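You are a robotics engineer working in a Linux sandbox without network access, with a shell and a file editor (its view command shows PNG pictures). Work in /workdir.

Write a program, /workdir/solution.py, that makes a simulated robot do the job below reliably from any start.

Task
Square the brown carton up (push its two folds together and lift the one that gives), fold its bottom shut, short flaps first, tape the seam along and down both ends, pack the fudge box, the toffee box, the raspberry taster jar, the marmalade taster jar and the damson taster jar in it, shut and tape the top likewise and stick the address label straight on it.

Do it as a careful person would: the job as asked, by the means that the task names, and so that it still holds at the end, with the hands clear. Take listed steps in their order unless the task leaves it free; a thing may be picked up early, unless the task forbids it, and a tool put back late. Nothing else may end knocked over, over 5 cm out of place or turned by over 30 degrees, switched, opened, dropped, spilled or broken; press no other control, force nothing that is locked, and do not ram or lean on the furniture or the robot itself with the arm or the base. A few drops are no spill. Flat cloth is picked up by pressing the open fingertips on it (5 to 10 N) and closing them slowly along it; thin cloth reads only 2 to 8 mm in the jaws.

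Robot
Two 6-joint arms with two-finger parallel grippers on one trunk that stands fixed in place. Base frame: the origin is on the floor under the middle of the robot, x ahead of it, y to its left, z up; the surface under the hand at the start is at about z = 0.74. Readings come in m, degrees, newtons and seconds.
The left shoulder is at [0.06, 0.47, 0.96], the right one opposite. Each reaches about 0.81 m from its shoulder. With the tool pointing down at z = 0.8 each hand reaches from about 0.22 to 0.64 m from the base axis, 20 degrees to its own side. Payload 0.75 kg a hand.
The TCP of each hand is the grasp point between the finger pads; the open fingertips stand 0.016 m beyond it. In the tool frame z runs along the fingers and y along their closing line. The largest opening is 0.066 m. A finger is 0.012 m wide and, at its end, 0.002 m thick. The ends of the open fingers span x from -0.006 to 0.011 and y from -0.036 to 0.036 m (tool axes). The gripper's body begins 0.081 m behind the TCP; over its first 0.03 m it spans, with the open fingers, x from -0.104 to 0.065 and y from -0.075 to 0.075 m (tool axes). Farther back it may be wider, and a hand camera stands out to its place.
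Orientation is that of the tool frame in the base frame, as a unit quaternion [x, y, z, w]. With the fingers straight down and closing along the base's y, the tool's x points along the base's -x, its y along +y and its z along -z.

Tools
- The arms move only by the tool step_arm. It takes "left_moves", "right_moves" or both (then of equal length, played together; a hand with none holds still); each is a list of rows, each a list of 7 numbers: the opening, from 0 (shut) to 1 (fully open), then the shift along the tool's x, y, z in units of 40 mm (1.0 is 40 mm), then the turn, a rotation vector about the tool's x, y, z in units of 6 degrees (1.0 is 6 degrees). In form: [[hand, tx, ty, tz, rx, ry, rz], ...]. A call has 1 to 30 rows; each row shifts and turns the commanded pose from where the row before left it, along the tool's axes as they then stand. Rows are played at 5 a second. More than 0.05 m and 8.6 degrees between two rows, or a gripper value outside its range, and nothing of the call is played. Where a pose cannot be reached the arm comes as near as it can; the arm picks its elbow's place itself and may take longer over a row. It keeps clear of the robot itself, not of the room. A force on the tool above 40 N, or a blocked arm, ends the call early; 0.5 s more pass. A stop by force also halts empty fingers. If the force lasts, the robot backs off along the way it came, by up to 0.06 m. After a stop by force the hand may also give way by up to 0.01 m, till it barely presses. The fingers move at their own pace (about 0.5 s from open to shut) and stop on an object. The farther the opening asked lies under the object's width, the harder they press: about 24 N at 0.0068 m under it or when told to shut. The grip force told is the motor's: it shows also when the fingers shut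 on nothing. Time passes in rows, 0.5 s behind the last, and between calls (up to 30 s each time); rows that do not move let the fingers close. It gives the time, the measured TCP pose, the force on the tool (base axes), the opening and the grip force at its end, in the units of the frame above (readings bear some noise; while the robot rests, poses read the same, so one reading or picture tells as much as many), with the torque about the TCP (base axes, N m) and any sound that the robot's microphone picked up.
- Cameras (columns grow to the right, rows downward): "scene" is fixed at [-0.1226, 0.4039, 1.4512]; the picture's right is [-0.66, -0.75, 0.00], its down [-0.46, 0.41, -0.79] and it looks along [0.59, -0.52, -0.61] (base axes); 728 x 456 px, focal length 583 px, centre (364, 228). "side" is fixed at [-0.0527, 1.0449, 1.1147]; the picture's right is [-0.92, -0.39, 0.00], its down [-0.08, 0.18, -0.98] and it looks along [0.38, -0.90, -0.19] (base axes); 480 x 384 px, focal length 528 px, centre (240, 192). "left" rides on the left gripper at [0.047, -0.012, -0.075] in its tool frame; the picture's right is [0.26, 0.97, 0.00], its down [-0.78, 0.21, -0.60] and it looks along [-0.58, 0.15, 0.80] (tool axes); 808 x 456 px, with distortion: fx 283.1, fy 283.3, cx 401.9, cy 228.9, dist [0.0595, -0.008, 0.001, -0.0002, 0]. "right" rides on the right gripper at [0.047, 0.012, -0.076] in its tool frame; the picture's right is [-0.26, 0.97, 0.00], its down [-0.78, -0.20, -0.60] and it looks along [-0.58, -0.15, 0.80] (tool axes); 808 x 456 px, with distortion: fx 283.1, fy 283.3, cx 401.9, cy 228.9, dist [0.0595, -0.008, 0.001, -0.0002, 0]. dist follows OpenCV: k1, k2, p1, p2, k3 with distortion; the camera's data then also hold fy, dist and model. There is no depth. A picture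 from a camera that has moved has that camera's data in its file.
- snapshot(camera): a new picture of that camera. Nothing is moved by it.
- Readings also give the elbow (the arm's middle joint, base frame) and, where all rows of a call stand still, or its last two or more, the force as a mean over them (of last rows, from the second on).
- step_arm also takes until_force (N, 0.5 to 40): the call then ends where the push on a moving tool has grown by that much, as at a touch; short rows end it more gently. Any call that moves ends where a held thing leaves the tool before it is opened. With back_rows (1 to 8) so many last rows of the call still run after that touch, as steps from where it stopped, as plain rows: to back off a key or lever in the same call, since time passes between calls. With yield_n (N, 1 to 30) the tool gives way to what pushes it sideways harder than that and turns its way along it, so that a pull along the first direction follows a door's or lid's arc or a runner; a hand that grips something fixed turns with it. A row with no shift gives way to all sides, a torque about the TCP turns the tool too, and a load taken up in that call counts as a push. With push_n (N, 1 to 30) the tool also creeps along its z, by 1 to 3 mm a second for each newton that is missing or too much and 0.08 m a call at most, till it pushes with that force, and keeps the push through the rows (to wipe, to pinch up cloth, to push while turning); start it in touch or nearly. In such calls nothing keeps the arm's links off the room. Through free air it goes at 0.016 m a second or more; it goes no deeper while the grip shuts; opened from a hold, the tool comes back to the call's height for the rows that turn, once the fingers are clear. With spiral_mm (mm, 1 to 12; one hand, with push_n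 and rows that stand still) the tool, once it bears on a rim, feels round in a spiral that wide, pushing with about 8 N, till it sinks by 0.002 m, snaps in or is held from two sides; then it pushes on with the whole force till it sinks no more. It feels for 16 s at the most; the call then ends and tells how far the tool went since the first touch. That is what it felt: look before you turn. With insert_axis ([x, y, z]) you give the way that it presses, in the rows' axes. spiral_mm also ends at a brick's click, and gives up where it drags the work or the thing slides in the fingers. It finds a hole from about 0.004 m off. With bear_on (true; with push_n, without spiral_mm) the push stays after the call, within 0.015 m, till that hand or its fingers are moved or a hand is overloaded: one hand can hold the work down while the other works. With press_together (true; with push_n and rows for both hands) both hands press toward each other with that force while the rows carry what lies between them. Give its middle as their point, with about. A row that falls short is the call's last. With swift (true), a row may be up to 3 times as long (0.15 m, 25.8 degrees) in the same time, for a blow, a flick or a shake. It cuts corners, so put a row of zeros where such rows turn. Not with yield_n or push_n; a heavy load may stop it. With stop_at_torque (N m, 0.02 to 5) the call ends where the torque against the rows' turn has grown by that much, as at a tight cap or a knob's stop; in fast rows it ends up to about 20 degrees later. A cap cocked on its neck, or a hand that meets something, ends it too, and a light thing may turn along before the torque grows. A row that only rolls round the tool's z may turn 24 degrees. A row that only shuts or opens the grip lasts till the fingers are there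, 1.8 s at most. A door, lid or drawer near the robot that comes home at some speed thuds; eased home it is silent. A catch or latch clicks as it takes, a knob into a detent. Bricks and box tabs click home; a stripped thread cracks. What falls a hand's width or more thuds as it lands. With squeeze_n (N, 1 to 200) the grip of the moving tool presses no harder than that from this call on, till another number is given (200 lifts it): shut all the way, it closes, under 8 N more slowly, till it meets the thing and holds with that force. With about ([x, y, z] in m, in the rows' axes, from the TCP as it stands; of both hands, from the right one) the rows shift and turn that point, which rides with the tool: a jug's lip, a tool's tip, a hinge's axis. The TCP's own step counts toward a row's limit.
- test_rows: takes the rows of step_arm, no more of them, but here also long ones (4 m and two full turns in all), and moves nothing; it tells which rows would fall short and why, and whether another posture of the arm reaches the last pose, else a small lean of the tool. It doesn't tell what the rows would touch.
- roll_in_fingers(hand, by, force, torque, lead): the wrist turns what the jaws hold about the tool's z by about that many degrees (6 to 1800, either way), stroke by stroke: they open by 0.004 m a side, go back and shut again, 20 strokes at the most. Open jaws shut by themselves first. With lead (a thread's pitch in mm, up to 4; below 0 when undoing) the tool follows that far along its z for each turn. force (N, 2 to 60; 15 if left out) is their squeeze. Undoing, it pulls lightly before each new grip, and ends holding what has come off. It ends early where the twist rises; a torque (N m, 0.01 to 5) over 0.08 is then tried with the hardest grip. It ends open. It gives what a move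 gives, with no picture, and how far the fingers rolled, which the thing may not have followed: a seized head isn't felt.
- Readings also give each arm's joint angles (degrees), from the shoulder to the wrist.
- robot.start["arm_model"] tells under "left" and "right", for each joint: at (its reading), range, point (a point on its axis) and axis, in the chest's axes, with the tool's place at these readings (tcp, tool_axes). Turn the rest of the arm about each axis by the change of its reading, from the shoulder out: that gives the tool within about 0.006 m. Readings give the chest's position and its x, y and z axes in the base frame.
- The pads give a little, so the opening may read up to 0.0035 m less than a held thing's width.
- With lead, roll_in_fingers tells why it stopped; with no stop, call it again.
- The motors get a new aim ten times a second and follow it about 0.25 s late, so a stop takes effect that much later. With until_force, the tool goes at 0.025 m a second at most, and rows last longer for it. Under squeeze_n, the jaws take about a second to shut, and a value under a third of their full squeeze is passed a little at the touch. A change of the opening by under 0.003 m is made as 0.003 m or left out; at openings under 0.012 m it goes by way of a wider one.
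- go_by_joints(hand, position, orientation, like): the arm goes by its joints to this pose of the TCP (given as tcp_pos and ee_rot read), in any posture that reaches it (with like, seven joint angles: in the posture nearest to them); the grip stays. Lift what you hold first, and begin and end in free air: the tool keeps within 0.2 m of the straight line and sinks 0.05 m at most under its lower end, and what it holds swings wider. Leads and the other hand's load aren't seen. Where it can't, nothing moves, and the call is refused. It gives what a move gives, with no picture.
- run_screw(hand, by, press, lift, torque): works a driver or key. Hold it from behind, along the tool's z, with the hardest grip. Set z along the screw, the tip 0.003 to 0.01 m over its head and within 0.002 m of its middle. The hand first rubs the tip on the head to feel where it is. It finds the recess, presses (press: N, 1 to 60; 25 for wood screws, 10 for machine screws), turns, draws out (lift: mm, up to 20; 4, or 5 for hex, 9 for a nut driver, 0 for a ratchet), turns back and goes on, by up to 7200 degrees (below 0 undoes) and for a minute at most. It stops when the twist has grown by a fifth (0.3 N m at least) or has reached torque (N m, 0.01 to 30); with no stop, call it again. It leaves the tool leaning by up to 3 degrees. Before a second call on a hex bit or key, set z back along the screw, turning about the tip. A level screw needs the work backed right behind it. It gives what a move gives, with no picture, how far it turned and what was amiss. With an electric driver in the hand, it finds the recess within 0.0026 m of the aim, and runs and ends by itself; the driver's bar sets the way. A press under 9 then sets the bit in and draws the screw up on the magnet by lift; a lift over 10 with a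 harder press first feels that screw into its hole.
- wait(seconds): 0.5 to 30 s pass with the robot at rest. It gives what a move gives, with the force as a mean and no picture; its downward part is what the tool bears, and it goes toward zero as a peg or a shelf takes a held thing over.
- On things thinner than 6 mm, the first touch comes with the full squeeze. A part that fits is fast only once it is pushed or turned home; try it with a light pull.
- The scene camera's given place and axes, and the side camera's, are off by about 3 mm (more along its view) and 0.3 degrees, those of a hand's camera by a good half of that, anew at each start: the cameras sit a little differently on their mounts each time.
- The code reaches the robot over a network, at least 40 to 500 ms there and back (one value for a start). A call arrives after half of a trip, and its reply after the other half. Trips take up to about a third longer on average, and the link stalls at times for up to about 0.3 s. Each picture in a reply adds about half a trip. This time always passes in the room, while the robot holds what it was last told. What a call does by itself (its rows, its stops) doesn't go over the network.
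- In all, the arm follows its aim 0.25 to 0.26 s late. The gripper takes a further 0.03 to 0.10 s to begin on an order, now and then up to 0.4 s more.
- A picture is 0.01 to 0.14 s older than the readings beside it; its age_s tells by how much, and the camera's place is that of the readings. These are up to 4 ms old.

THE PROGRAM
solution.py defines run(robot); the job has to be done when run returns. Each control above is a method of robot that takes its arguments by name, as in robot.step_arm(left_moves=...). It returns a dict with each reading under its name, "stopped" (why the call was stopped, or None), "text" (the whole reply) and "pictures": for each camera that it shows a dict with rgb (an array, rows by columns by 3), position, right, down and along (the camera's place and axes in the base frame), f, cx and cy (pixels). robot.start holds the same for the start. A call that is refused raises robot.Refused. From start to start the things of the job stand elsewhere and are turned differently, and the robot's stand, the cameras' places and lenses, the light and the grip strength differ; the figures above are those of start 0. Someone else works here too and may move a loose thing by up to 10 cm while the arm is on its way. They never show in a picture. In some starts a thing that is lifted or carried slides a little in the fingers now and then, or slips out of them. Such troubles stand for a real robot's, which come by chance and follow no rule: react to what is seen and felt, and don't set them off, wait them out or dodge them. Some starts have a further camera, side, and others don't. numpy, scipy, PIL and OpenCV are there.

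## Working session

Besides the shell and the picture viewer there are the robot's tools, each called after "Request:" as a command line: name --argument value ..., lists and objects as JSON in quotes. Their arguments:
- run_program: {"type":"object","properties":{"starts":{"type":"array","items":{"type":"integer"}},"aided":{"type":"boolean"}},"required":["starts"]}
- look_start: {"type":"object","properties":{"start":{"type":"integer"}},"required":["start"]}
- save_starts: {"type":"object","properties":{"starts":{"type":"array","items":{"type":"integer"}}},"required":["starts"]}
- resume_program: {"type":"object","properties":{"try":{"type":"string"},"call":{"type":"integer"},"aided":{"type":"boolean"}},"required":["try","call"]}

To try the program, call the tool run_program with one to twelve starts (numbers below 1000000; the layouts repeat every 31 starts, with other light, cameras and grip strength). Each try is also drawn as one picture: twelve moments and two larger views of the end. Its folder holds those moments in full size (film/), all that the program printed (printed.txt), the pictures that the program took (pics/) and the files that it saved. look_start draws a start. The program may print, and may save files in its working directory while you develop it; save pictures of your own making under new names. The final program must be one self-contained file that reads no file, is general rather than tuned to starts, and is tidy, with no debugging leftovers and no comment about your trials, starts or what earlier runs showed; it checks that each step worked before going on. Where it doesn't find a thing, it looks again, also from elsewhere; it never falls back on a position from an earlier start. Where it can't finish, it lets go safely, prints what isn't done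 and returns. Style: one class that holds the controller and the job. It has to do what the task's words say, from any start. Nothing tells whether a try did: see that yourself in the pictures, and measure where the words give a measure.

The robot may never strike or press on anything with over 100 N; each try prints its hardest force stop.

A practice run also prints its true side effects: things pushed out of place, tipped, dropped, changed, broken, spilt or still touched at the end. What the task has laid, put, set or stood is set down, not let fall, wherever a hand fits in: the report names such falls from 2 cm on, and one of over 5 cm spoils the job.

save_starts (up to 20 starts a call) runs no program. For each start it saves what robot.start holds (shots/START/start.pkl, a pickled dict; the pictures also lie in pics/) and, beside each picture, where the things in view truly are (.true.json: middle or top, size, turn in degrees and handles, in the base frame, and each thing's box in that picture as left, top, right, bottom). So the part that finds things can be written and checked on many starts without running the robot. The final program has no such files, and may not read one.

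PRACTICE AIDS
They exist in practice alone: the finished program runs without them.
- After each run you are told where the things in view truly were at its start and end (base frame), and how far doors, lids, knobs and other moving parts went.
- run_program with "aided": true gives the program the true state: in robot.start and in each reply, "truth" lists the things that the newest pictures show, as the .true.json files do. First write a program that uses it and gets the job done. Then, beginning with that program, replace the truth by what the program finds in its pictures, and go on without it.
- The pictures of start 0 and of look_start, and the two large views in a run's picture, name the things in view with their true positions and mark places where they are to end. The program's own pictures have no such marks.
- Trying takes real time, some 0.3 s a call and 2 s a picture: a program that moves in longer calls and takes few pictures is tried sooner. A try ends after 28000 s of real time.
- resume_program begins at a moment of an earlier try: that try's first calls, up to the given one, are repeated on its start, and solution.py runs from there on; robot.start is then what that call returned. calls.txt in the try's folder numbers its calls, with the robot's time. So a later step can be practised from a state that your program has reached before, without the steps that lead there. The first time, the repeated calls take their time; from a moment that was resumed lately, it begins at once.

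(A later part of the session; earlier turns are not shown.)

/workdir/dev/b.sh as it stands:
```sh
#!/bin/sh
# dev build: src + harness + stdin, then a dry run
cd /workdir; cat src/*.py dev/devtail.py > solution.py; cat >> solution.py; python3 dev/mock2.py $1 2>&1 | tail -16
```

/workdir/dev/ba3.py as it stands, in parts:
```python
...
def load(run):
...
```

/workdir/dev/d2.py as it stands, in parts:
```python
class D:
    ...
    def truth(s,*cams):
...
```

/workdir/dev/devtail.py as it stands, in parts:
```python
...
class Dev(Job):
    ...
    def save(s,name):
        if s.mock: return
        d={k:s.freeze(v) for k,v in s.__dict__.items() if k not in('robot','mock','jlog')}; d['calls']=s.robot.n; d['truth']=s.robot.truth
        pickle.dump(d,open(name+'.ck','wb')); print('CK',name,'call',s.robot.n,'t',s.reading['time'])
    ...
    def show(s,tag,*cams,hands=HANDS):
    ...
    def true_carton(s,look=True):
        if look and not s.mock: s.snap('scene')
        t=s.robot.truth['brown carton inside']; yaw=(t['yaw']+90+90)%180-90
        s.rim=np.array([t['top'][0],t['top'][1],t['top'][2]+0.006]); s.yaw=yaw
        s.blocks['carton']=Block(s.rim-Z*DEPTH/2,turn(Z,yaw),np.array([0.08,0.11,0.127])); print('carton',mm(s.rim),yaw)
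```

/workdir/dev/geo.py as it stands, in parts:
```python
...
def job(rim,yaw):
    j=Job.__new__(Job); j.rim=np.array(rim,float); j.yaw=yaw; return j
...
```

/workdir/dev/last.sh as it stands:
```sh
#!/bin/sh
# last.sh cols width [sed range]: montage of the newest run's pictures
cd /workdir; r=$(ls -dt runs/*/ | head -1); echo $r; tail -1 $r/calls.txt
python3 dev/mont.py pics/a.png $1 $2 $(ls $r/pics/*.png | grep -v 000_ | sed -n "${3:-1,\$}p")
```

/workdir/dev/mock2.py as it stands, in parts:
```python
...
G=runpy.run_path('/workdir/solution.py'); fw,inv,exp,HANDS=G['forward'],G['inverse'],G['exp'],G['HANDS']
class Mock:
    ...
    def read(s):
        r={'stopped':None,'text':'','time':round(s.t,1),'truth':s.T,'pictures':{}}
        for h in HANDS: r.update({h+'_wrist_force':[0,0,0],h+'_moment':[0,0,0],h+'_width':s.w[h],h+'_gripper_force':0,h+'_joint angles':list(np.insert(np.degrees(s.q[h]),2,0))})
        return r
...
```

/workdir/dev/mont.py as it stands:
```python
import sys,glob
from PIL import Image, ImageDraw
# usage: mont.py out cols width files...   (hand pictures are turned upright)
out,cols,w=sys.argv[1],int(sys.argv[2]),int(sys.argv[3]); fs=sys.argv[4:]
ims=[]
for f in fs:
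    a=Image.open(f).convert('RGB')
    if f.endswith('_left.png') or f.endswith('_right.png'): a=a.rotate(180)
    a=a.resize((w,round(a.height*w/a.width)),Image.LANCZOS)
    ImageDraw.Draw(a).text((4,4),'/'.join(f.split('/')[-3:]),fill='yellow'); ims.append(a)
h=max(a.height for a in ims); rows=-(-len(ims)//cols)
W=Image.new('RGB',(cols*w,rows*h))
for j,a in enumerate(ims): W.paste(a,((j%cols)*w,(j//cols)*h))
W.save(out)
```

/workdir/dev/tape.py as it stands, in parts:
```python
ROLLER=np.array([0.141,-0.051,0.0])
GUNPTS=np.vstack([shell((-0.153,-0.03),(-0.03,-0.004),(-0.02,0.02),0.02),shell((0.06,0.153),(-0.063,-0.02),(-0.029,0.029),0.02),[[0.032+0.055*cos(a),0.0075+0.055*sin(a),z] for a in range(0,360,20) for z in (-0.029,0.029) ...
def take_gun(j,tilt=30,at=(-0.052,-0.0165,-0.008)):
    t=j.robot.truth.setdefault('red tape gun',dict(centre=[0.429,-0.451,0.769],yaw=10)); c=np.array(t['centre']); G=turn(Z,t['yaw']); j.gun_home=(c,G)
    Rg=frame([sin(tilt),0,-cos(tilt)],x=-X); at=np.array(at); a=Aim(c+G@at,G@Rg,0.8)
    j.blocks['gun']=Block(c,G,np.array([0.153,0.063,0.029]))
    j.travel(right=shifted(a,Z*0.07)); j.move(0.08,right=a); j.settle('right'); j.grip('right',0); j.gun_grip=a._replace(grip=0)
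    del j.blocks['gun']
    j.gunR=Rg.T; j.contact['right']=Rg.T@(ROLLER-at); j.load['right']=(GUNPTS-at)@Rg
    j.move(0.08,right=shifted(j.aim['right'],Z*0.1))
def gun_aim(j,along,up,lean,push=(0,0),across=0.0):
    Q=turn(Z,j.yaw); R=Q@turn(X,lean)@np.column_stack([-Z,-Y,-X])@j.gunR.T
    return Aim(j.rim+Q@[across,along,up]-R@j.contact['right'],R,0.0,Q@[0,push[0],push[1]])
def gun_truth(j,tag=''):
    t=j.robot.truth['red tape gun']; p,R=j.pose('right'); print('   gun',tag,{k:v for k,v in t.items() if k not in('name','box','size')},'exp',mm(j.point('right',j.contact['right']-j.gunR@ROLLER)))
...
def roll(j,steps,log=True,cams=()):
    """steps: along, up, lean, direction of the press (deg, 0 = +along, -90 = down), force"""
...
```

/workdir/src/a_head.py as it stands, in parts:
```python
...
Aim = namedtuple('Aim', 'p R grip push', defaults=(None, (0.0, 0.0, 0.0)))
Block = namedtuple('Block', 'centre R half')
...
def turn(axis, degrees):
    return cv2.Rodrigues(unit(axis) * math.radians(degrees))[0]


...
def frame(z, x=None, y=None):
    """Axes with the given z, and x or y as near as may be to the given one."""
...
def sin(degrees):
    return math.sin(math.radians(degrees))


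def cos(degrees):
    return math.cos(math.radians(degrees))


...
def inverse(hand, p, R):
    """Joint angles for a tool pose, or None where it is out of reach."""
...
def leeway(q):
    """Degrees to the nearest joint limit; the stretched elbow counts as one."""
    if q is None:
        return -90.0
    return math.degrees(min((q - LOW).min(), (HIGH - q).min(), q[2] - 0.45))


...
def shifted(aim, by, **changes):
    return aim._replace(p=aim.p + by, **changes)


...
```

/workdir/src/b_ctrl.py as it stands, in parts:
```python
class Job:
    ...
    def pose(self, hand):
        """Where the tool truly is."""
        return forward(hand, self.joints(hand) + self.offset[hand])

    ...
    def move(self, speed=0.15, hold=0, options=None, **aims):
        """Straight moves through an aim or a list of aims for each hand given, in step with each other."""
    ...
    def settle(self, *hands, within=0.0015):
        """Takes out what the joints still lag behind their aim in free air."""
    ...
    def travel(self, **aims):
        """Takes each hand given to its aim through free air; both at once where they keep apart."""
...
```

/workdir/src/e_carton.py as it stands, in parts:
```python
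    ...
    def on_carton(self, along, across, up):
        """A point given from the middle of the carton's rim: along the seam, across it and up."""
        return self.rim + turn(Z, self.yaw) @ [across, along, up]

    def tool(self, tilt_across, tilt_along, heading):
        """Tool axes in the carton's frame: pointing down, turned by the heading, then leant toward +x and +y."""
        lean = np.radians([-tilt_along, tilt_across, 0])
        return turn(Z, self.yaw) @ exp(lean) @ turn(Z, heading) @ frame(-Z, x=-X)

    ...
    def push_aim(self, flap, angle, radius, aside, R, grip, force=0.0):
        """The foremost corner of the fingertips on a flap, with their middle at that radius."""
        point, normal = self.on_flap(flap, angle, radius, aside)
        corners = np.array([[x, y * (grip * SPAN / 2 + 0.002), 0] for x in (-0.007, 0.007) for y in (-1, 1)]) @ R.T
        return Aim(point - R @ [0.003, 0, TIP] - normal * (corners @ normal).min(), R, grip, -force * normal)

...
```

View /workdir/pics/a.png

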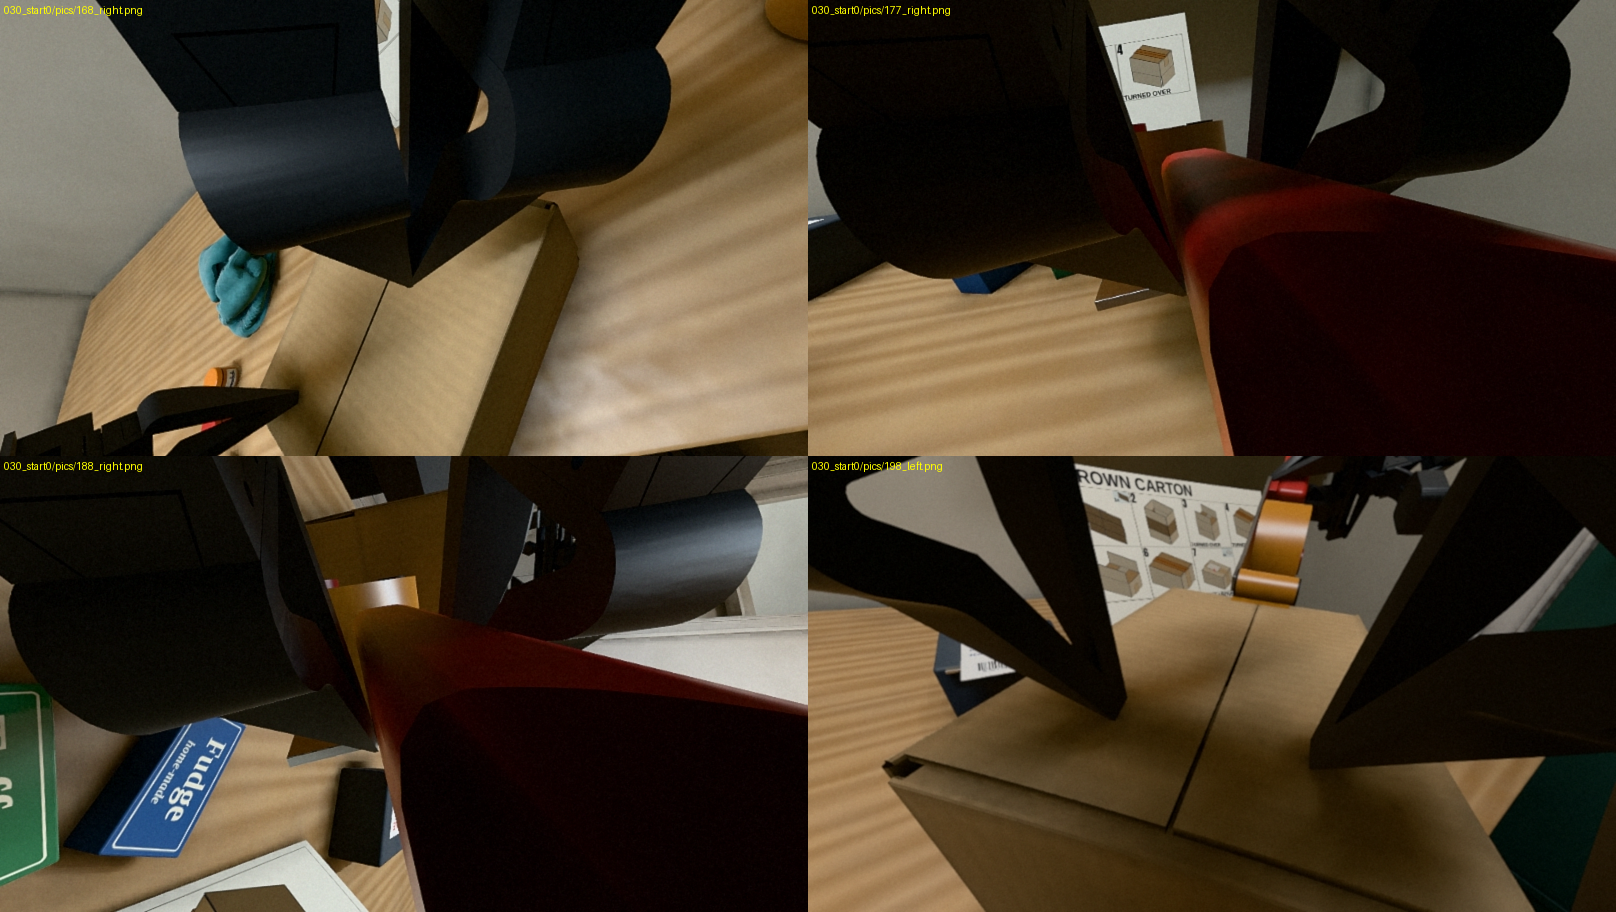

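```bash
cd /workdir && cat > /tmp/g.py <<'EOF'
exec(open('/workdir/dev/geo.py').read()); exec(open('/workdir/dev/tape.py').read())
def grip(j,t,flip,at=np.array([-0.052,-0.0165,-0.008])):
    Rg=frame([sin(t),0,-cos(t)],x=-X); 
    if flip: Rg=Rg@turn(Z,180)
    j.gunR=Rg.T; j.contact={'right':Rg.T@(ROLLER-at)}; return Rg,at
def path(l0,l1): return [(-0.12,-0.05,l0),(-0.12,0,l0),(-0.1,0.02,15),(-0.05,.0155,5),(0,.0155,0),(0.05,.0155,-10),(0.1,.0155,-25),(0.12,0,l1),(0.12,-0.06,l1)]
for t in (30,40,48):
  for l0 in (25,55):
    for yaw in (30,45,60):
      best=[]
      for cx in (0.33,0.36,0.39):
        for cy in (-0.02,-0.06,-0.10,-0.14):
          m=[]
          for rim in (0.917,0.841):
            j=job([cx,cy,rim],yaw); grip(j,t,1)
            m.append(min(leeway(inverse('right',*gun_aim(j,*p)[:2])) for p in path(l0,-52)))
          best.append((round(min(m)),[round(x) for x in m],cx,cy))
      print(t,l0,yaw,sorted(best)[::-1][:3])
j=job([0.36,-0.08,0.917],45); grip(j,48,1)
for p in path(40,-52):
    q=inverse('right',*gun_aim(j,*p)[:2]); print(p,None if q is None else np.degrees(q).round())
print('pick')
for c,y in (((0.429,-0.451),10),((0.496,-0.35),1),((0.45,-0.5),13)):
  for t in (20,30,40,48):
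    Rg,at=grip(j,t,0); G=turn(Z,y); print(c,y,t,np.degrees(inverse('right',np.r_[c,0.769]+G@at,G@Rg)).round())
EOF
python3 /tmp/g.py
```

```text
30 25 30 [(3, [5, 3], 0.33, -0.1), (0, [6, 0], 0.36, -0.1), (-1, [13, -1], 0.33, -0.14)]
30 25 45 [(2, [12, 2], 0.39, -0.02), (1, [13, 1], 0.36, -0.06), (0, [14, 0], 0.39, -0.06)]
30 25 60 [(4, [16, 4], 0.36, -0.02), (3, [15, 3], 0.33, -0.06), (2, [15, 2], 0.39, -0.02)]
30 55 30 [(3, [5, 3], 0.33, -0.1), (0, [6, 0], 0.36, -0.1), (-1, [13, -1], 0.33, -0.14)]
30 55 45 [(2, [12, 2], 0.39, -0.02), (1, [13, 1], 0.36, -0.06), (0, [14, 0], 0.39, -0.06)]
30 55 60 [(4, [14, 4], 0.36, -0.02), (3, [15, 3], 0.33, -0.06), (1, [14, 1], 0.36, -0.06)]
40 25 30 [(11, [11, 12], 0.36, -0.14), (10, [10, 13], 0.33, -0.14), (10, [10, 12], 0.39, -0.14)]
40 25 45 [(15, [15, 15], 0.39, -0.06), (14, [28, 14], 0.39, -0.1), (14, [28, 14], 0.39, -0.14)]
40 25 60 [(18, [30, 18], 0.36, -0.02), (16, [30, 16], 0.36, -0.06), (16, [30, 16], 0.33, -0.02)]
40 55 30 [(11, [11, 12], 0.36, -0.14), (10, [10, 13], 0.33, -0.14), (10, [10, 12], 0.39, -0.14)]
40 55 45 [(15, [15, 15], 0.39, -0.06), (14, [28, 14], 0.36, -0.1), (14, [28, 14], 0.33, -0.1)]
40 55 60 [(11, [18, 11], 0.33, -0.1), (11, [18, 11], 0.33, -0.14), (10, [17, 10], 0.33, -0.06)]
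48 25 30 [(-90, [-90, 5], 0.36, -0.14), (-90, [-90, 4], 0.33, -0.14), (-90, [-90, 3], 0.39, -0.14)]
48 25 45 [(26, [33, 26], 0.39, -0.14), (25, [33, 25], 0.36, -0.14), (25, [31, 25], 0.33, -0.14)]
48 25 60 [(28, [34, 28], 0.33, -0.06), (27, [40, 27], 0.33, -0.1), (26, [40, 26], 0.33, -0.14)]
48 55 30 [(-90, [-90, 5], 0.36, -0.14), (-90, [-90, 4], 0.33, -0.14), (-90, [-90, 3], 0.39, -0.14)]
48 55 45 [(24, [31, 24], 0.33, -0.14), (19, [27, 19], 0.36, -0.14), (19, [21, 19], 0.36, -0.1)]
48 55 60 [(7, [13, 7], 0.33, -0.14), (6, [12, 6], 0.33, -0.1), (5, [10, 5], 0.33, -0.06)]
(-0.12, -0.05, 40) [  5.  26.  82.  59.  68. -46.]
(-0.12, 0, 40) [  5.  24.  76.  57.  72. -39.]
(-0.1, 0.02, 15) [ 21.   7.  82.  31.  59. -26.]
(-0.05, 0.0155, 5) [ 37.   1.  87.  12.  51. -10.]
(0, 0.0155, 0) [50.  1. 86. -4. 51.  6.]
(0.05, 0.0155, -10) [ 66.   6.  80. -25.  58.  23.]
(0.1, 0.0155, -25) [ 82.  20.  64. -43.  75.  31.]
(0.12, 0, -52) [ 95.  49.  32. -63.  95.  21.]
(0.12, -0.06, -52) [ 95.  48.  46. -63.  89.  32.]
pick
(0.429, -0.451) 10 20 [ -4.  17. 142.  72.   5. -85.]
(0.429, -0.451) 10 30 [  -6.   19.  148.  152.   17. -167.]
(0.429, -0.451) 10 40 [  -8.   23.  152.  160.   36. -177.]
(0.429, -0.451) 10 48 [-10.  29. 155. 161.  52. 178.]
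(0.496, -0.35) 1 20 [ 18.  25. 125. -27.  13.  42.]
(0.496, -0.35) 1 30 [  20.   25.  131. -117.   10.  133.]
(0.496, -0.35) 1 40 [  21.   27.  137. -148.   25.  166.]
(0.496, -0.35) 1 48 [  23.   30.  140. -153.   39.  174.]
(0.45, -0.5) 13 20 [-15.  20. 135.  53.  12. -79.]
(0.45, -0.5) 13 30 [ -18.   21.  141.  117.   17. -146.]
(0.45, -0.5) 13 40 [ -22.   24.  145.  136.   32. -168.]
(0.45, -0.5) 13 48 [ -25.   29.  147.  140.   45. -176.]
```

```bash
cd /workdir
python3 - <<'EOF'
import re
s=open('/workdir/dev/tape.py').read()
a=s.index('def take_gun'); b=s.index('def gun_aim')
s=s[:a]+'''def gun_hold(j,tilt,at):
    Rg=frame([sin(tilt),0,-cos(tilt)],x=X); j.gunR=Rg.T; j.contact['right']=Rg.T@(ROLLER-at); j.load['right']=(GUNPTS-at)@Rg
def take_gun(j,tilt=37,at=(-0.050,-0.0165,-0.008)):
    t=j.robot.truth.setdefault('red tape gun',dict(centre=[0.429,-0.451,0.769],yaw=10)); c=np.array(t['centre']); G=turn(Z,t['yaw']); j.gun_home=(c,G)
    Rg=frame([sin(tilt),0,-cos(tilt)],x=X); at=np.array(at); a=Aim(c+G@at,G@Rg,0.8); j.at=at
    j.blocks['gun']=Block(c,G,np.array([0.153,0.063,0.029]))
    j.travel(right=shifted(a,Z*0.07)); j.move(0.08,right=a); j.settle('right'); j.show('at gun','right',hands=['right']); j.grip('right',0); j.gun_grip=a._replace(grip=0)
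    del j.blocks['gun']
    gun_hold(j,tilt,at)
    j.move(0.08,right=shifted(j.aim['right'],Z*0.1))
'''+s[b:]
open('/workdir/dev/tape.py','w').write(s)
EOF
cat > /tmp/x.py <<'EOF'
def run(robot):
    j=Dev(robot,ck='029_start0/shut'); j.drag=np.zeros(3); W=-0.1205; H=0.0155
    j.true_carton(False); j.blocks['carton']=Block(j.rim-Z*0.088,turn(Z,j.yaw),np.array([0.08,0.11,0.09]))
    take_gun(j); j.show('lifted','scene','right',hands=['right']); gun_truth(j)
    gun_hold(j,41,j.at)
    j.travel(right=gun_aim(j,W-0.03,-0.05,45)); j.settle('right'); j.show('pre','scene','left','right',hands=['right']); gun_truth(j); j.save('pre')
    p,R=j.pose('right'); print(np.round(R@j.gunR,3))
EOF
cat dev/tape.py /tmp/x.py | dev/b.sh 0
```

```text
mock ok 25 s
MOCK: limit right call 8 [-17.  -8. 149.  86.   8.  76.]
MOCK: limit right call 8 [-22.  -9. 149.  85.   8.  77.]
MOCK: limit right call 8 [-28. -10. 149.  85.   8.  77.]
```

Request:
resume_program --try "029_start0" --call 132 --aided true

```text
start 0: the program ran to its end; ended at 246 s after 18 calls; force stops 0; side effects: jam carton back bottom is still touched; jam carton front bottom is still touched; parcel gun is still touched; picture: runs/032_start0/film.png
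truly, at the start (base frame, m): brown carton middle [0.42, -0.065, 0.742], turned -90.0 degrees; fudge box middle [0.609, -0.219, 0.754], turned -16.0 degrees; brown carton inside top [0.375, -0.065, 0.818], turned -90.0 degrees; toffee box middle [0.613, -0.3, 0.757], turned 19.0 degrees; raspberry taster jar middle [0.332, 0.106, 0.761], turned 81.0 degrees; marmalade taster jar middle [0.483, 0.091, 0.761], turned -70.0 degrees; damson taster jar middle [0.345, 0.172, 0.761], turned -23.0 degrees; address label middle [0.63, 0.07, 0.815], turned -90.0 degrees; brown carton back bottom flap middle [0.331, -0.215, 0.751], turned to 0.0 degrees (shut 90.0, open 0.0); brown carton back wall middle [0.42, -0.215, 0.751], turned to 178.0 degrees (shut 90.0, open 0.0); brown carton left bottom flap middle [0.335, -0.035, 0.748], turned to 0.0 degrees (shut 90.0, open 0.0); brown carton back top flap middle [0.509, -0.215, 0.751], turned to 0.0 degrees (shut 90.0, open 0.0); brown carton front bottom flap middle [0.331, -0.065, 0.742], turned to 0.0 degrees (shut 90.0, open 0.0); brown carton left wall middle [0.42, -0.035, 0.748], turned to 2.0 degrees (shut 90.0, open 0.0); brown carton front top flap middle [0.509, -0.065, 0.742], turned to 0.0 degrees (shut 90.0, open 0.0); brown carton left top flap middle [0.505, -0.035, 0.748], turned to 0.0 degrees (shut 90.0, open 0.0)
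truly, at the end (base frame, m): brown carton middle [0.293, -0.091, 0.866], turned -49.0 degrees; fudge box middle [0.609, -0.219, 0.754], turned -16.0 degrees; brown carton inside top [0.351, -0.041, 0.911], turned -49.0 degrees; toffee box middle [0.613, -0.3, 0.757], turned 19.0 degrees; raspberry taster jar middle [0.366, 0.44, 0.761], turned 137.0 degrees; marmalade taster jar middle [0.438, 0.443, 0.761], turned -34.0 degrees; damson taster jar middle [0.298, 0.44, 0.761], turned 16.0 degrees; address label middle [0.63, 0.07, 0.815], turned -90.0 degrees; brown carton left bottom flap middle [0.305, 0.011, 0.913], turned to 90.0 degrees (shut 90.0, open 0.0); red tape gun middle [0.542, -0.255, 0.926], turned 122.0 degrees; brown carton left wall middle [0.28, 0.04, 0.866], turned to 90.0 degrees (shut 90.0, open 0.0); brown carton front bottom flap middle [0.322, -0.066, 0.917], turned to 90.3 degrees (shut 90.0, open 0.0); brown carton back bottom flap middle [0.38, -0.015, 0.917], turned to 90.3 degrees (shut 90.0, open 0.0); brown carton back wall middle [0.408, 0.011, 0.866], turned to 90.0 degrees (shut 90.0, open 0.0); brown carton right bottom flap middle [0.396, -0.092, 0.913], turned to 90.0 degrees (shut 90.0, open 0.0); brown carton left top flap middle [0.28, 0.04, 0.781], turned to 0.0 degrees (shut 90.0, open 0.0)
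truly, parts that move: brown carton back bottom flap turns from 90 (shut) to 0 (open) degrees: 0 at the start, 0 to 90.3 on the way, 90.3 at the end; brown carton back wall turns from 90 (shut) to 0 (open) degrees: 178 at the start, 90 to 178 on the way, 90 at the end; brown carton left bottom flap turns from 90 (shut) to 0 (open) degrees: 0 at the start, 0 to 90 on the way, 90 at the end; brown carton back top flap turns from 90 (shut) to 0 (open) degrees: 0 at the start, 0 to 0 on the way, 0 at the end; brown carton front bottom flap turns from 90 (shut) to 0 (open) degrees: 0 at the start, 0 to 90.3 on the way, 90.3 at the end; brown carton left wall turns from 90 (shut) to 0 (open) degrees: 2 at the start, 2 to 90 on the way, 90 at the end; brown carton front top flap turns from 90 (shut) to 0 (open) degrees: 0 at the start, 0 to 0 on the way, 0 at the end; brown carton left top flap turns from 90 (shut) to 0 (open) degrees: 0 at the start, 0 to 0 on the way, 0 at the end
carton [349,-42,917] 41.0
at gun r[392,-476,748] b[0,1,0] F[2,1,6] w52.5 | bb=90 fb=90 lb=90 w=90.0 rb=90 c[293,-92,866] y-49 t90
lifted r[575,-480,865] b[2,3,4] F[3,-2,-5] w21.8 | bb=90 fb=90 lb=90 w=90.0 rb=90 c[293,-92,866] y-49 t90
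   gun  {'centre': [0.43, -0.45, 0.858], 'yaw': 11.0, 'tilt': 11, 'foot_top_z': [0.799, 0.918], 'handles': [[0.343, -0.484, 0.877]]} exp [428,-453,866]
pre r[447,-155,865] b[1,-1,2] F[5,0,-12] w21.8 | bb=90 fb=90 lb=90 w=90.0 rb=90 c[293,-91,866] y-49 t90
   gun  {'centre': [0.542, -0.255, 0.926], 'yaw': 122.0, 'tilt': 94, 'foot_top_z': [0.773, 1.08], 'handles': [[0.57, -0.303, 1.003]]} exp [536,-257,927]
CK pre call 150 t 244.8
[[-0.471  0.457 -0.755]
 [ 0.535 -0.532 -0.656]
 [-0.702 -0.712  0.006]]
```

```bash
cd /workdir && dev/last.sh 3 660
```

```text
runs/032_start0/
150 245.6 s snapshot
```

View /workdir/pics/a.png

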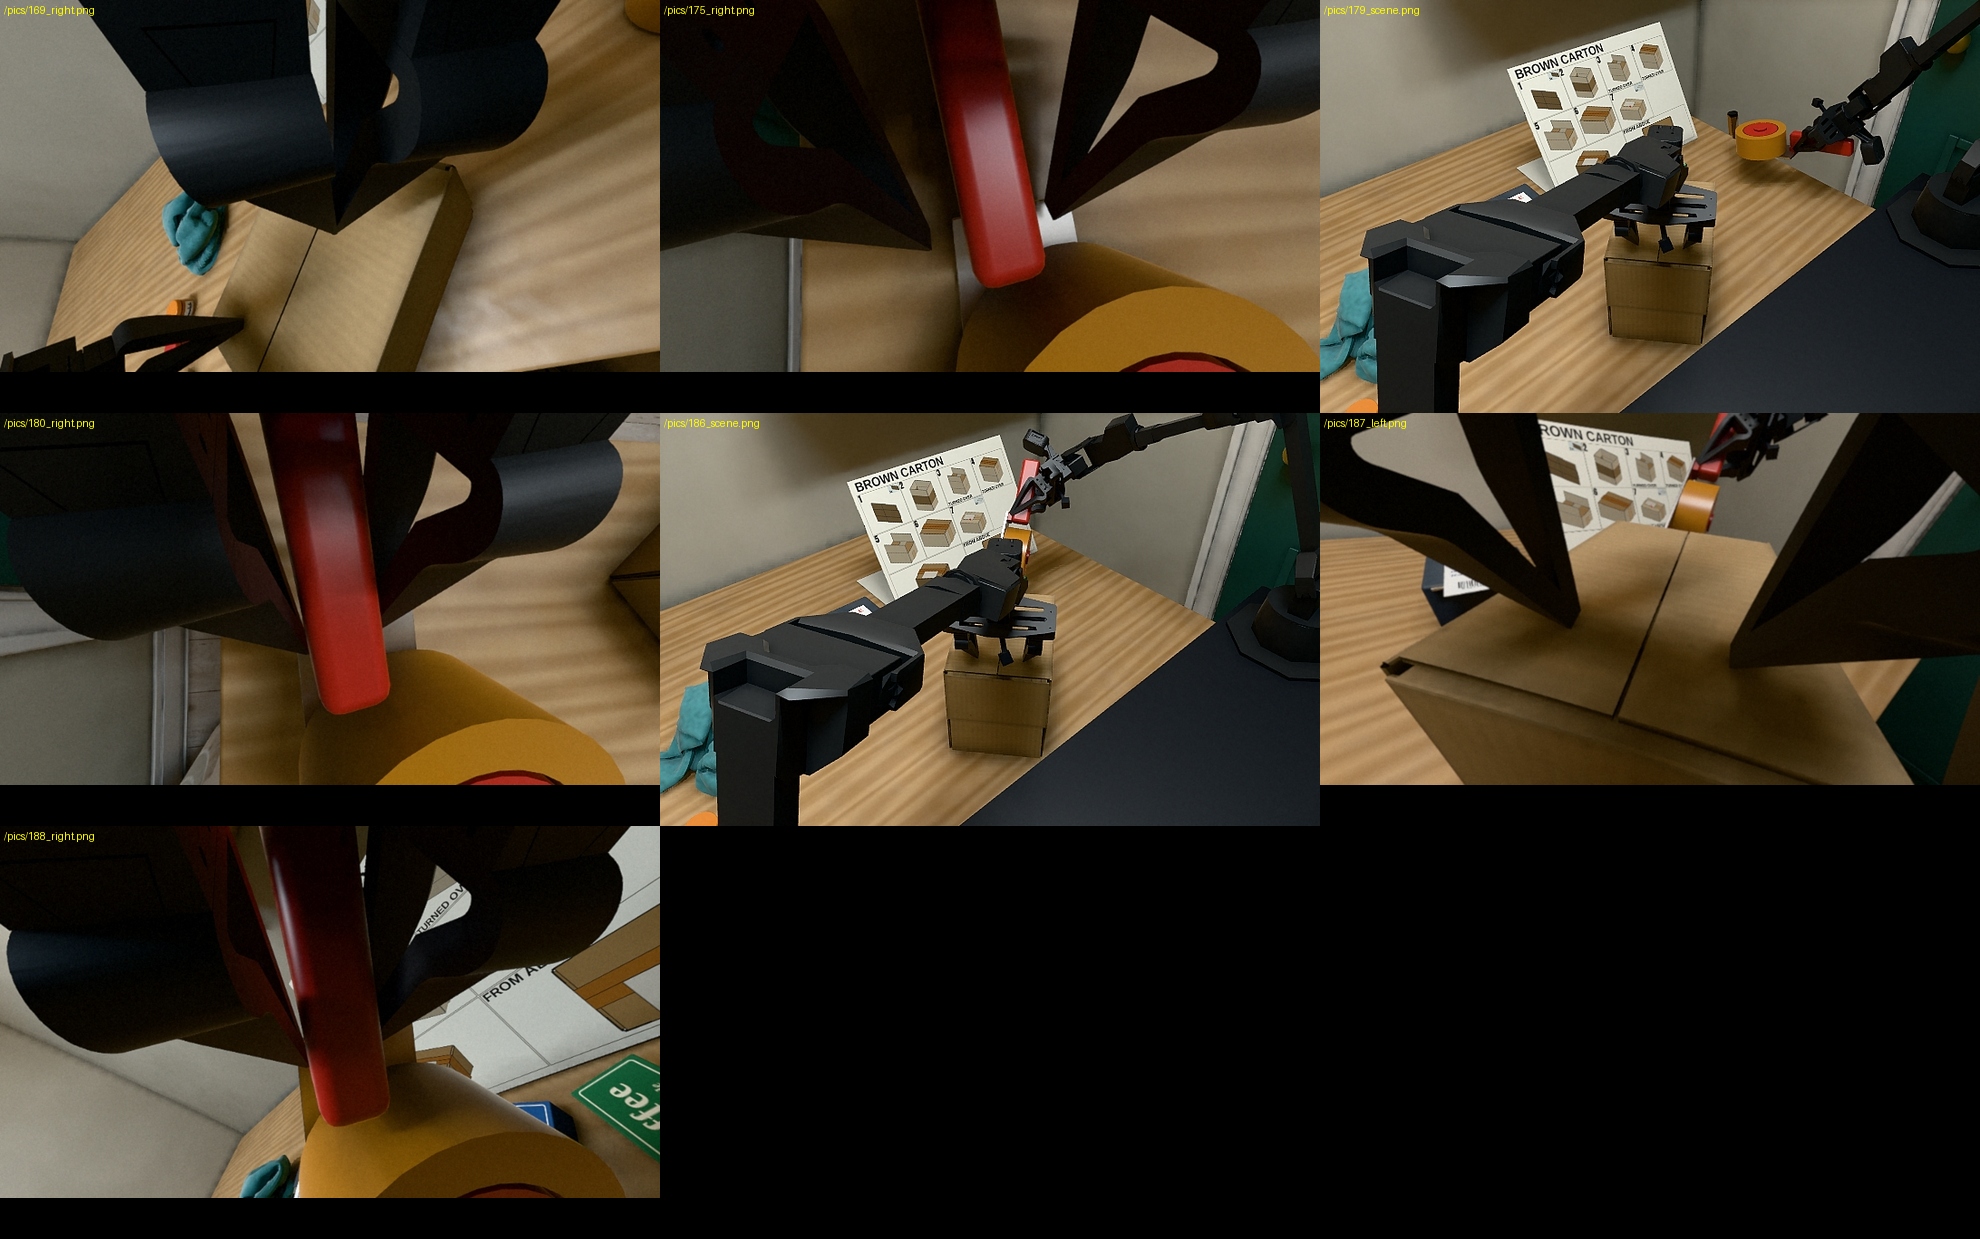

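```bash
cd /workdir && cat > /tmp/x.py <<'EOF'
def run(robot):
    j=Dev(robot,ck='032_start0/pre'); j.drag=np.zeros(3); W=-0.1205; H=0.0155; gun_hold(j,45.5,j.at)
    roll(j,[(W-0.01,-0.055,50,0,0),(W,-0.055,50,0,1),(W,-0.055,50,0,5),(W,-0.04,50,0,5),(W,-0.025,50,0,5),(W,-0.01,48,0,4),(W,0.0,45,0,2)])
    roll(j,[(W,0.012,38,0,0),(-0.113,0.021,28,0,0),(-0.1,0.022,20,0,0),(-0.09,0.021,15,0,0)]); j.show('corner','left',hands=[])
    roll(j,[(-0.088,H,12,-90,3),(-0.085,H,12,-90,7),(-0.07,H,12,-90,7),(-0.055,H,12,-90,7)]); j.show('top','left','scene'); gun_truth(j); j.save('top')
    Q=turn(Z,j.yaw); R=j.tool(32,10,0)
    def L(z,f): return j.push_aim('far',90,0.02,0.04,R,0.0,f)._replace() if not z else shifted(j.push_aim('far',90,0.02,0.04,R,0.0,0),Z*z)
    j.move(left=[shifted(j.aim['left'],0,push=(0,0,0)),shifted(j.aim['left'],Q@[0,0.03,0.04],push=(0,0,0))]); j.show('off','left','scene',hands=[])
    j.move(left=[shifted(j.aim['left'],Q@[0.08,0.0,0.0]),L(0.04,0),L(0,0),L(0,15)]); j.show('side','left','scene',hands=['left']); j.save('side')
    roll(j,[(a,H,5-(a+0.03)*200,-90,7) for a in (-0.03,-0.005,0.02,0.045,0.07,0.09)]); j.show('end','left','scene','side'); gun_truth(j); j.save('end')
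EOF
cat dev/tape.py /tmp/x.py | dev/b.sh 0
```

```text
mock ok 34 s
```

Request:
resume_program --try "032_start0" --call 150 --aided true

```text
start 0: the program ran to its end; ended at 283 s after 33 calls; force stops 0; side effects: jam carton back bottom is still touched; parcel gun is still touched; picture: runs/033_start0/film.png
truly, at the start (base frame, m): brown carton middle [0.42, -0.065, 0.742], turned -90.0 degrees; fudge box middle [0.609, -0.219, 0.754], turned -16.0 degrees; brown carton inside top [0.375, -0.065, 0.818], turned -90.0 degrees; toffee box middle [0.613, -0.3, 0.757], turned 19.0 degrees; raspberry taster jar middle [0.332, 0.106, 0.761], turned 81.0 degrees; marmalade taster jar middle [0.483, 0.091, 0.761], turned -70.0 degrees; damson taster jar middle [0.345, 0.172, 0.761], turned -23.0 degrees; address label middle [0.63, 0.07, 0.815], turned -90.0 degrees; brown carton back bottom flap middle [0.331, -0.215, 0.751], turned to 0.0 degrees (shut 90.0, open 0.0); brown carton back wall middle [0.42, -0.215, 0.751], turned to 178.0 degrees (shut 90.0, open 0.0); brown carton left bottom flap middle [0.335, -0.035, 0.748], turned to 0.0 degrees (shut 90.0, open 0.0); brown carton back top flap middle [0.509, -0.215, 0.751], turned to 0.0 degrees (shut 90.0, open 0.0); brown carton front bottom flap middle [0.331, -0.065, 0.742], turned to 0.0 degrees (shut 90.0, open 0.0); brown carton left wall middle [0.42, -0.035, 0.748], turned to 2.0 degrees (shut 90.0, open 0.0); brown carton front top flap middle [0.509, -0.065, 0.742], turned to 0.0 degrees (shut 90.0, open 0.0); brown carton left top flap middle [0.505, -0.035, 0.748], turned to 0.0 degrees (shut 90.0, open 0.0)
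truly, at the end (base frame, m): brown carton middle [0.303, -0.085, 0.866], turned -49.0 degrees; fudge box middle [0.609, -0.219, 0.754], turned -16.0 degrees; brown carton inside top [0.361, -0.034, 0.911], turned -49.0 degrees; toffee box middle [0.613, -0.3, 0.757], turned 19.0 degrees; raspberry taster jar middle [0.366, 0.44, 0.761], turned 137.0 degrees; marmalade taster jar middle [0.438, 0.443, 0.761], turned -34.0 degrees; damson taster jar middle [0.298, 0.44, 0.761], turned 16.0 degrees; address label middle [0.63, 0.07, 0.815], turned -90.0 degrees; brown carton back bottom flap middle [0.389, -0.008, 0.917], turned to 90.0 degrees (shut 90.0, open 0.0); brown carton left bottom flap middle [0.315, 0.018, 0.913], turned to 89.7 degrees (shut 90.0, open 0.0); red tape gun middle [0.29, 0.023, 1.081], turned -43.0 degrees; brown carton back wall middle [0.418, 0.017, 0.866], turned to 89.9 degrees (shut 90.0, open 0.0); brown carton left wall middle [0.29, 0.046, 0.866], turned to 90.1 degrees (shut 90.0, open 0.0); brown carton front bottom flap middle [0.332, -0.06, 0.917], turned to 89.7 degrees (shut 90.0, open 0.0); brown carton back top flap middle [0.413, 0.013, 0.777], turned to 8.7 degrees (shut 90.0, open 0.0); brown carton left top flap middle [0.29, 0.046, 0.781], turned to 0.0 degrees (shut 90.0, open 0.0)
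truly, parts that move: brown carton back bottom flap turns from 90 (shut) to 0 (open) degrees: 0 at the start, 0 to 90.3 on the way, 90 at the end; brown carton back wall turns from 90 (shut) to 0 (open) degrees: 178 at the start, 89.9 to 178 on the way, 89.9 at the end; brown carton left bottom flap turns from 90 (shut) to 0 (open) degrees: 0 at the start, 0 to 90 on the way, 89.7 at the end; brown carton back top flap turns from 90 (shut) to 0 (open) degrees: 0 at the start, 0 to 8.7 on the way, 8.7 at the end; brown carton front bottom flap turns from 90 (shut) to 0 (open) degrees: 0 at the start, 0 to 90.3 on the way, 89.7 at the end; brown carton left wall turns from 90 (shut) to 0 (open) degrees: 2 at the start, 2 to 90.1 on the way, 90.1 at the end; brown carton front top flap turns from 90 (shut) to 0 (open) degrees: 0 at the start, 0 to 0 on the way, 0 at the end; brown carton left top flap turns from 90 (shut) to 0 (open) degrees: 0 at the start, 0 to 0 on the way, 0 at the end
 -130 -55 50 f0 e[0,1,-1] drag[ 0.2 0.3 -0.3] lean 50
 -120 -55 50 f1 e[2,-1,5] drag[-0.1 -0.4 0.5] lean 50
 -120 -55 50 f5 e[0,-3,-3] drag[ 0.2 0.3 -0. ] lean 51
   ! 154 249.8 heard: rip
 -120 -40 50 f5 e[0,-4,-7] drag[ 0.9 0.7 -1.2] lean 52
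 -120 -25 50 f5 e[1,-5,-3] drag[ 1.4 0.3 -1.7] lean 51
 -120 -10 48 f4 e[-1,-5,-2] drag[ 1.6 0.2 -2.1] lean 49
 -120 0 45 f2 e[0,-2,4] drag[ 0.9 -0.5 -1.2] lean 45
 -120 12 38 f0 e[0,10,7] drag[ 0.7 0.3 -0.9] lean 37
 -113 21 28 f0 e[-1,-1,0] drag[ 0.3 0. -0.5] lean 28
 -100 22 20 f0 e[1,-1,2] drag[ 0.2 -0.2 0.1] lean 20
 -90 21 15 f0 e[1,-1,0] drag[ 0.5 -0.3 0. ] lean 16
corner | bb=90 fb=90 lb=90 w=90.1 rb=90 c[293,-91,866] y-49 t90
 -88 16 12 f3 e[3,6,2] drag[ 1.4 0.3 -1. ] lean 11
   ! 164 261.4 heard: snap, rip
 -85 16 12 f7 e[4,10,3] drag[ 2.8 1.2 -1.5] lean 11
   ! 165 262.4 heard: rip
 -70 16 12 f7 e[4,3,4] drag[ 3.9 1.7 -0.9] lean 11
 -55 16 12 f7 e[0,-3,4] drag[3.9 1.4 0.2] lean 12
top l[308,4,923] b[3,-1,-1] F[0,0,26] r[383,-82,929] b[2,-2,4] F[9,6,0] w21.8 | bb=90 fb=90 lb=90 w=90.1 rb=90 c[293,-91,866] y-49 t90
   gun  {'centre': [0.437, -0.143, 1.057], 'yaw': 124.0, 'tilt': 92, 'foot_top_z': [0.892, 1.221], 'handles': [[0.438, -0.148, 1.152]]} exp [436,-142,1055]
CK top call 168 t 263.5
off | bb=90 fb=90 lb=90 w=90.1 rb=90 c[295,-92,866] y-49 t90
side l[374,32,919] b[-8,-6,4] F[0,-2,25] | bb=90 bt=6.4 fb=90 lb=90 w=90.1 c[300,-87,867] y-49 t90
CK side call 174 t 272.4
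   ! 175 274.7 heard: rip
 -30 16 5.0 f7 e[2,-6,3] drag[ 4.3 1.1 -0.1] lean 6
 -5 16 0.0 f7 e[1,-6,4] drag[4.2 0.8 0.2] lean 1
 20 16 -5.0 f7 e[-2,-8,3] drag[3.6 0.3 0.4] lean -3
   ! 178 279.4 heard: snap
 45 16 -10.0 f7 e[-1,-6,4] drag[ 3.2 -0.2 0.2] lean -8
   ! 179 280.9 heard: rip
 70 16 -15.0 f7 e[-2,-5,4] drag[ 2.7 -0.5 0.2] lean -13
   ! 180 282.1 heard: rip
 90 16 -19.0 f7 e[0,-3,4] drag[ 2.6 -0.8 -0.1] lean -18
end l[378,35,919] b[-11,-9,4] F[2,-3,25] r[288,29,928] b[2,-3,4] F[-1,-15,-4] w21.8 | bb=90 bt=8.7 fb=90 lb=90 w=90.1 c[303,-85,866] y-49 t90
   gun  {'centre': [0.29, 0.023, 1.081], 'yaw': -43.0, 'tilt': 92, 'foot_top_z': [0.915, 1.247], 'handles': [[0.259, 0.054, 1.166]]} exp [292,25,1078]
CK end call 183 t 282.1
```

```bash
cd /workdir && ls runs/033_start0/pics | grep png | tr '\n' ' '; python3 dev/mont.py pics/a.png 2 700 $(ls runs/033_start0/pics/*_left.png | tail -5) $(ls runs/033_start0/pics/*_scene.png | tail -1)
```

```text
190_right.png 203_left.png 208_left.png 209_scene.png 211_left.png 212_scene.png 214_left.png 215_scene.png 222_left.png 223_scene.png 224_side.png 
```

View /workdir/pics/a.png

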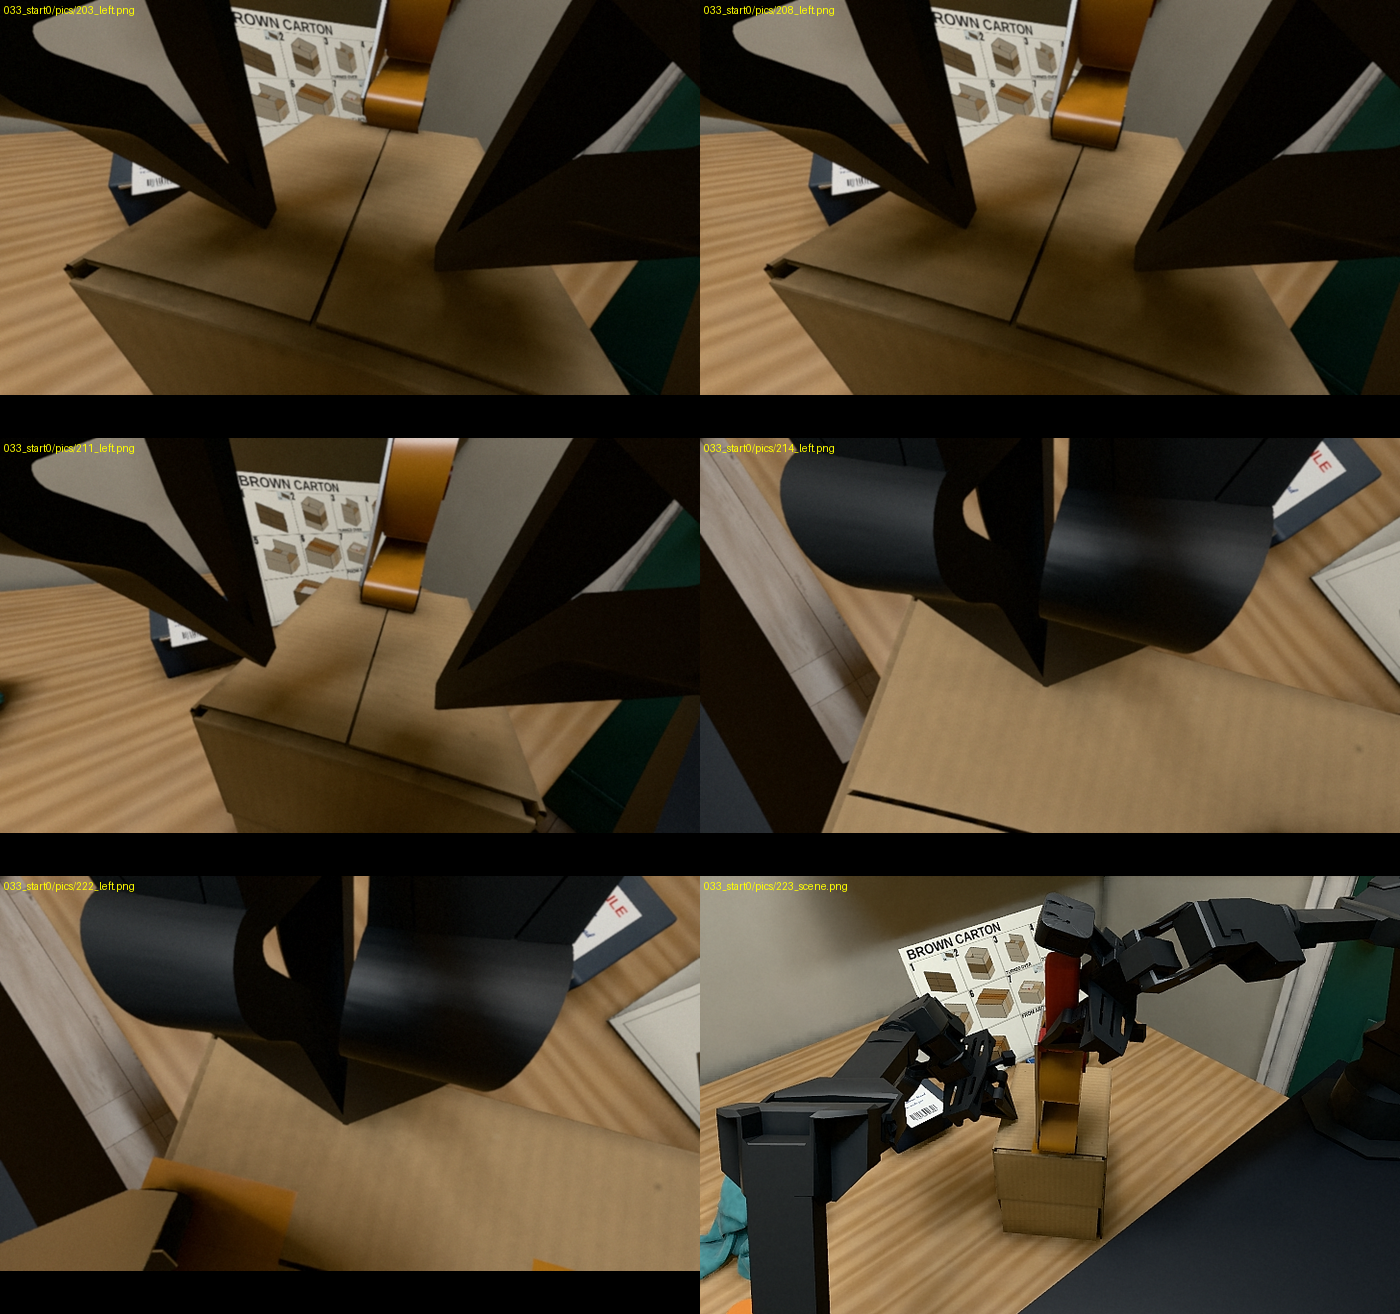

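```bash
cd /workdir
cat >> dev/tape.py <<'EOF'
def photos(j):
    Q=turn(Z,j.yaw)
    j.move(left=[shifted(j.aim['left'],0,push=(0,0,0)),shifted(j.aim['left'],Z*0.06,push=(0,0,0))])
    R=j.tool(0,-20,-90); j.travel(left=Aim(j.on_carton(-0.07,0,0.06),R,1.0)); j.show('photo','left','scene',hands=[])
EOF
cat > /tmp/x.py <<'EOF'
def run(robot):
    j=Dev(robot,ck='033_start0/end'); j.true_carton(False); j.blocks['carton']=Block(j.rim-Z*0.088,turn(Z,j.yaw),np.array([0.08,0.11,0.09])); W=0.116; H=0.012
    roll(j,[(0.098,H,-25,-90,5),(0.104,H,-35,-90,2),(0.118,0.012,-42,0,0),(0.122,0.0,-50,0,0),(W,-0.012,-55,180,2),(W,-0.025,-58,180,4),(W,-0.04,-58,180,4),(W,-0.055,-58,180,4)]); j.show('down','scene'); j.save('down')
    roll(j,[(W,-0.055,a,180,4) for a in (-52,-46,-40,-34)]); j.show('cut','scene')
    j.drag=np.zeros(3); roll(j,[(W+0.02,-0.055,-40,0,0),(W+0.04,-0.03,-40,0,0),(W+0.04,0.06,-30,0,0)])
    j.move(right=gun_aim(j,0.0,0.07,0,across=-0.12))
    photos(j)
EOF
cat dev/tape.py /tmp/x.py | dev/b.sh 0
```

```text
    roll(j,[(0.098,H,-25,-90,5),(0.104,H,-35,-90,2),(0.118,0.012,-42,0,0),(0.122,0.0,-50,0,0),(W,-0.012,-55,180,2),(W,-0.025,-58,180,4),(W,-0.04,-58,180,4),(W,-0.055,-58,180,4)]); j.show('down','scene'); j.save('down')
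    ~~~~^^^^^^^^^^^^^^^^^^^^^^^^^^^^^^^^^^^^^^^^^^^^^^^^^^^^^^^^^^^^^^^^^^^^^^^^^^^^^^^^^^^^^^^^^^^^^^^^^^^^^^^^^^^^^^^^^^^^^^^^^^^^^^^^^^^^^^^^^^^^^^^^^^^^^^^^^^^^^^^^^^^^^^^^^^
  File "/workdir/solution.py", line 534, in roll
    a=gun_aim(j,along,up,lean); j.move(0.06,right=a._replace(push=n*f+j.drag))
                                ~~~~~~^^^^^^^^^^^^^^^^^^^^^^^^^^^^^^^^^^^^^^^^
  File "/workdir/solution.py", line 254, in move
    return self.follow({h: p + p[-1:] * hold for h, p in paths.items()}, **(options or {}))
           ~~~~~~~~~~~^^^^^^^^^^^^^^^^^^^^^^^^^^^^^^^^^^^^^^^^^^^^^^^^^^^^^^^^^^^^^^^^^^^^^
  File "/workdir/solution.py", line 219, in follow
    rows = {h: self.rows(h, path + path[-1:] * (count - len(path))) for h, path in paths.items()}
               ~~~~~~~~~^^^^^^^^^^^^^^^^^^^^^^^^^^^^^^^^^^^^^^^^^^^
  File "/workdir/solution.py", line 205, in rows
    q = self.solve(hand, aim)
  File "/workdir/solution.py", line 198, in solve
    raise RuntimeError(f'the {hand} hand cannot reach {np.round(aim.p, 3)}')
RuntimeError: the right hand cannot reach [0.245 0.111 1.105]
```

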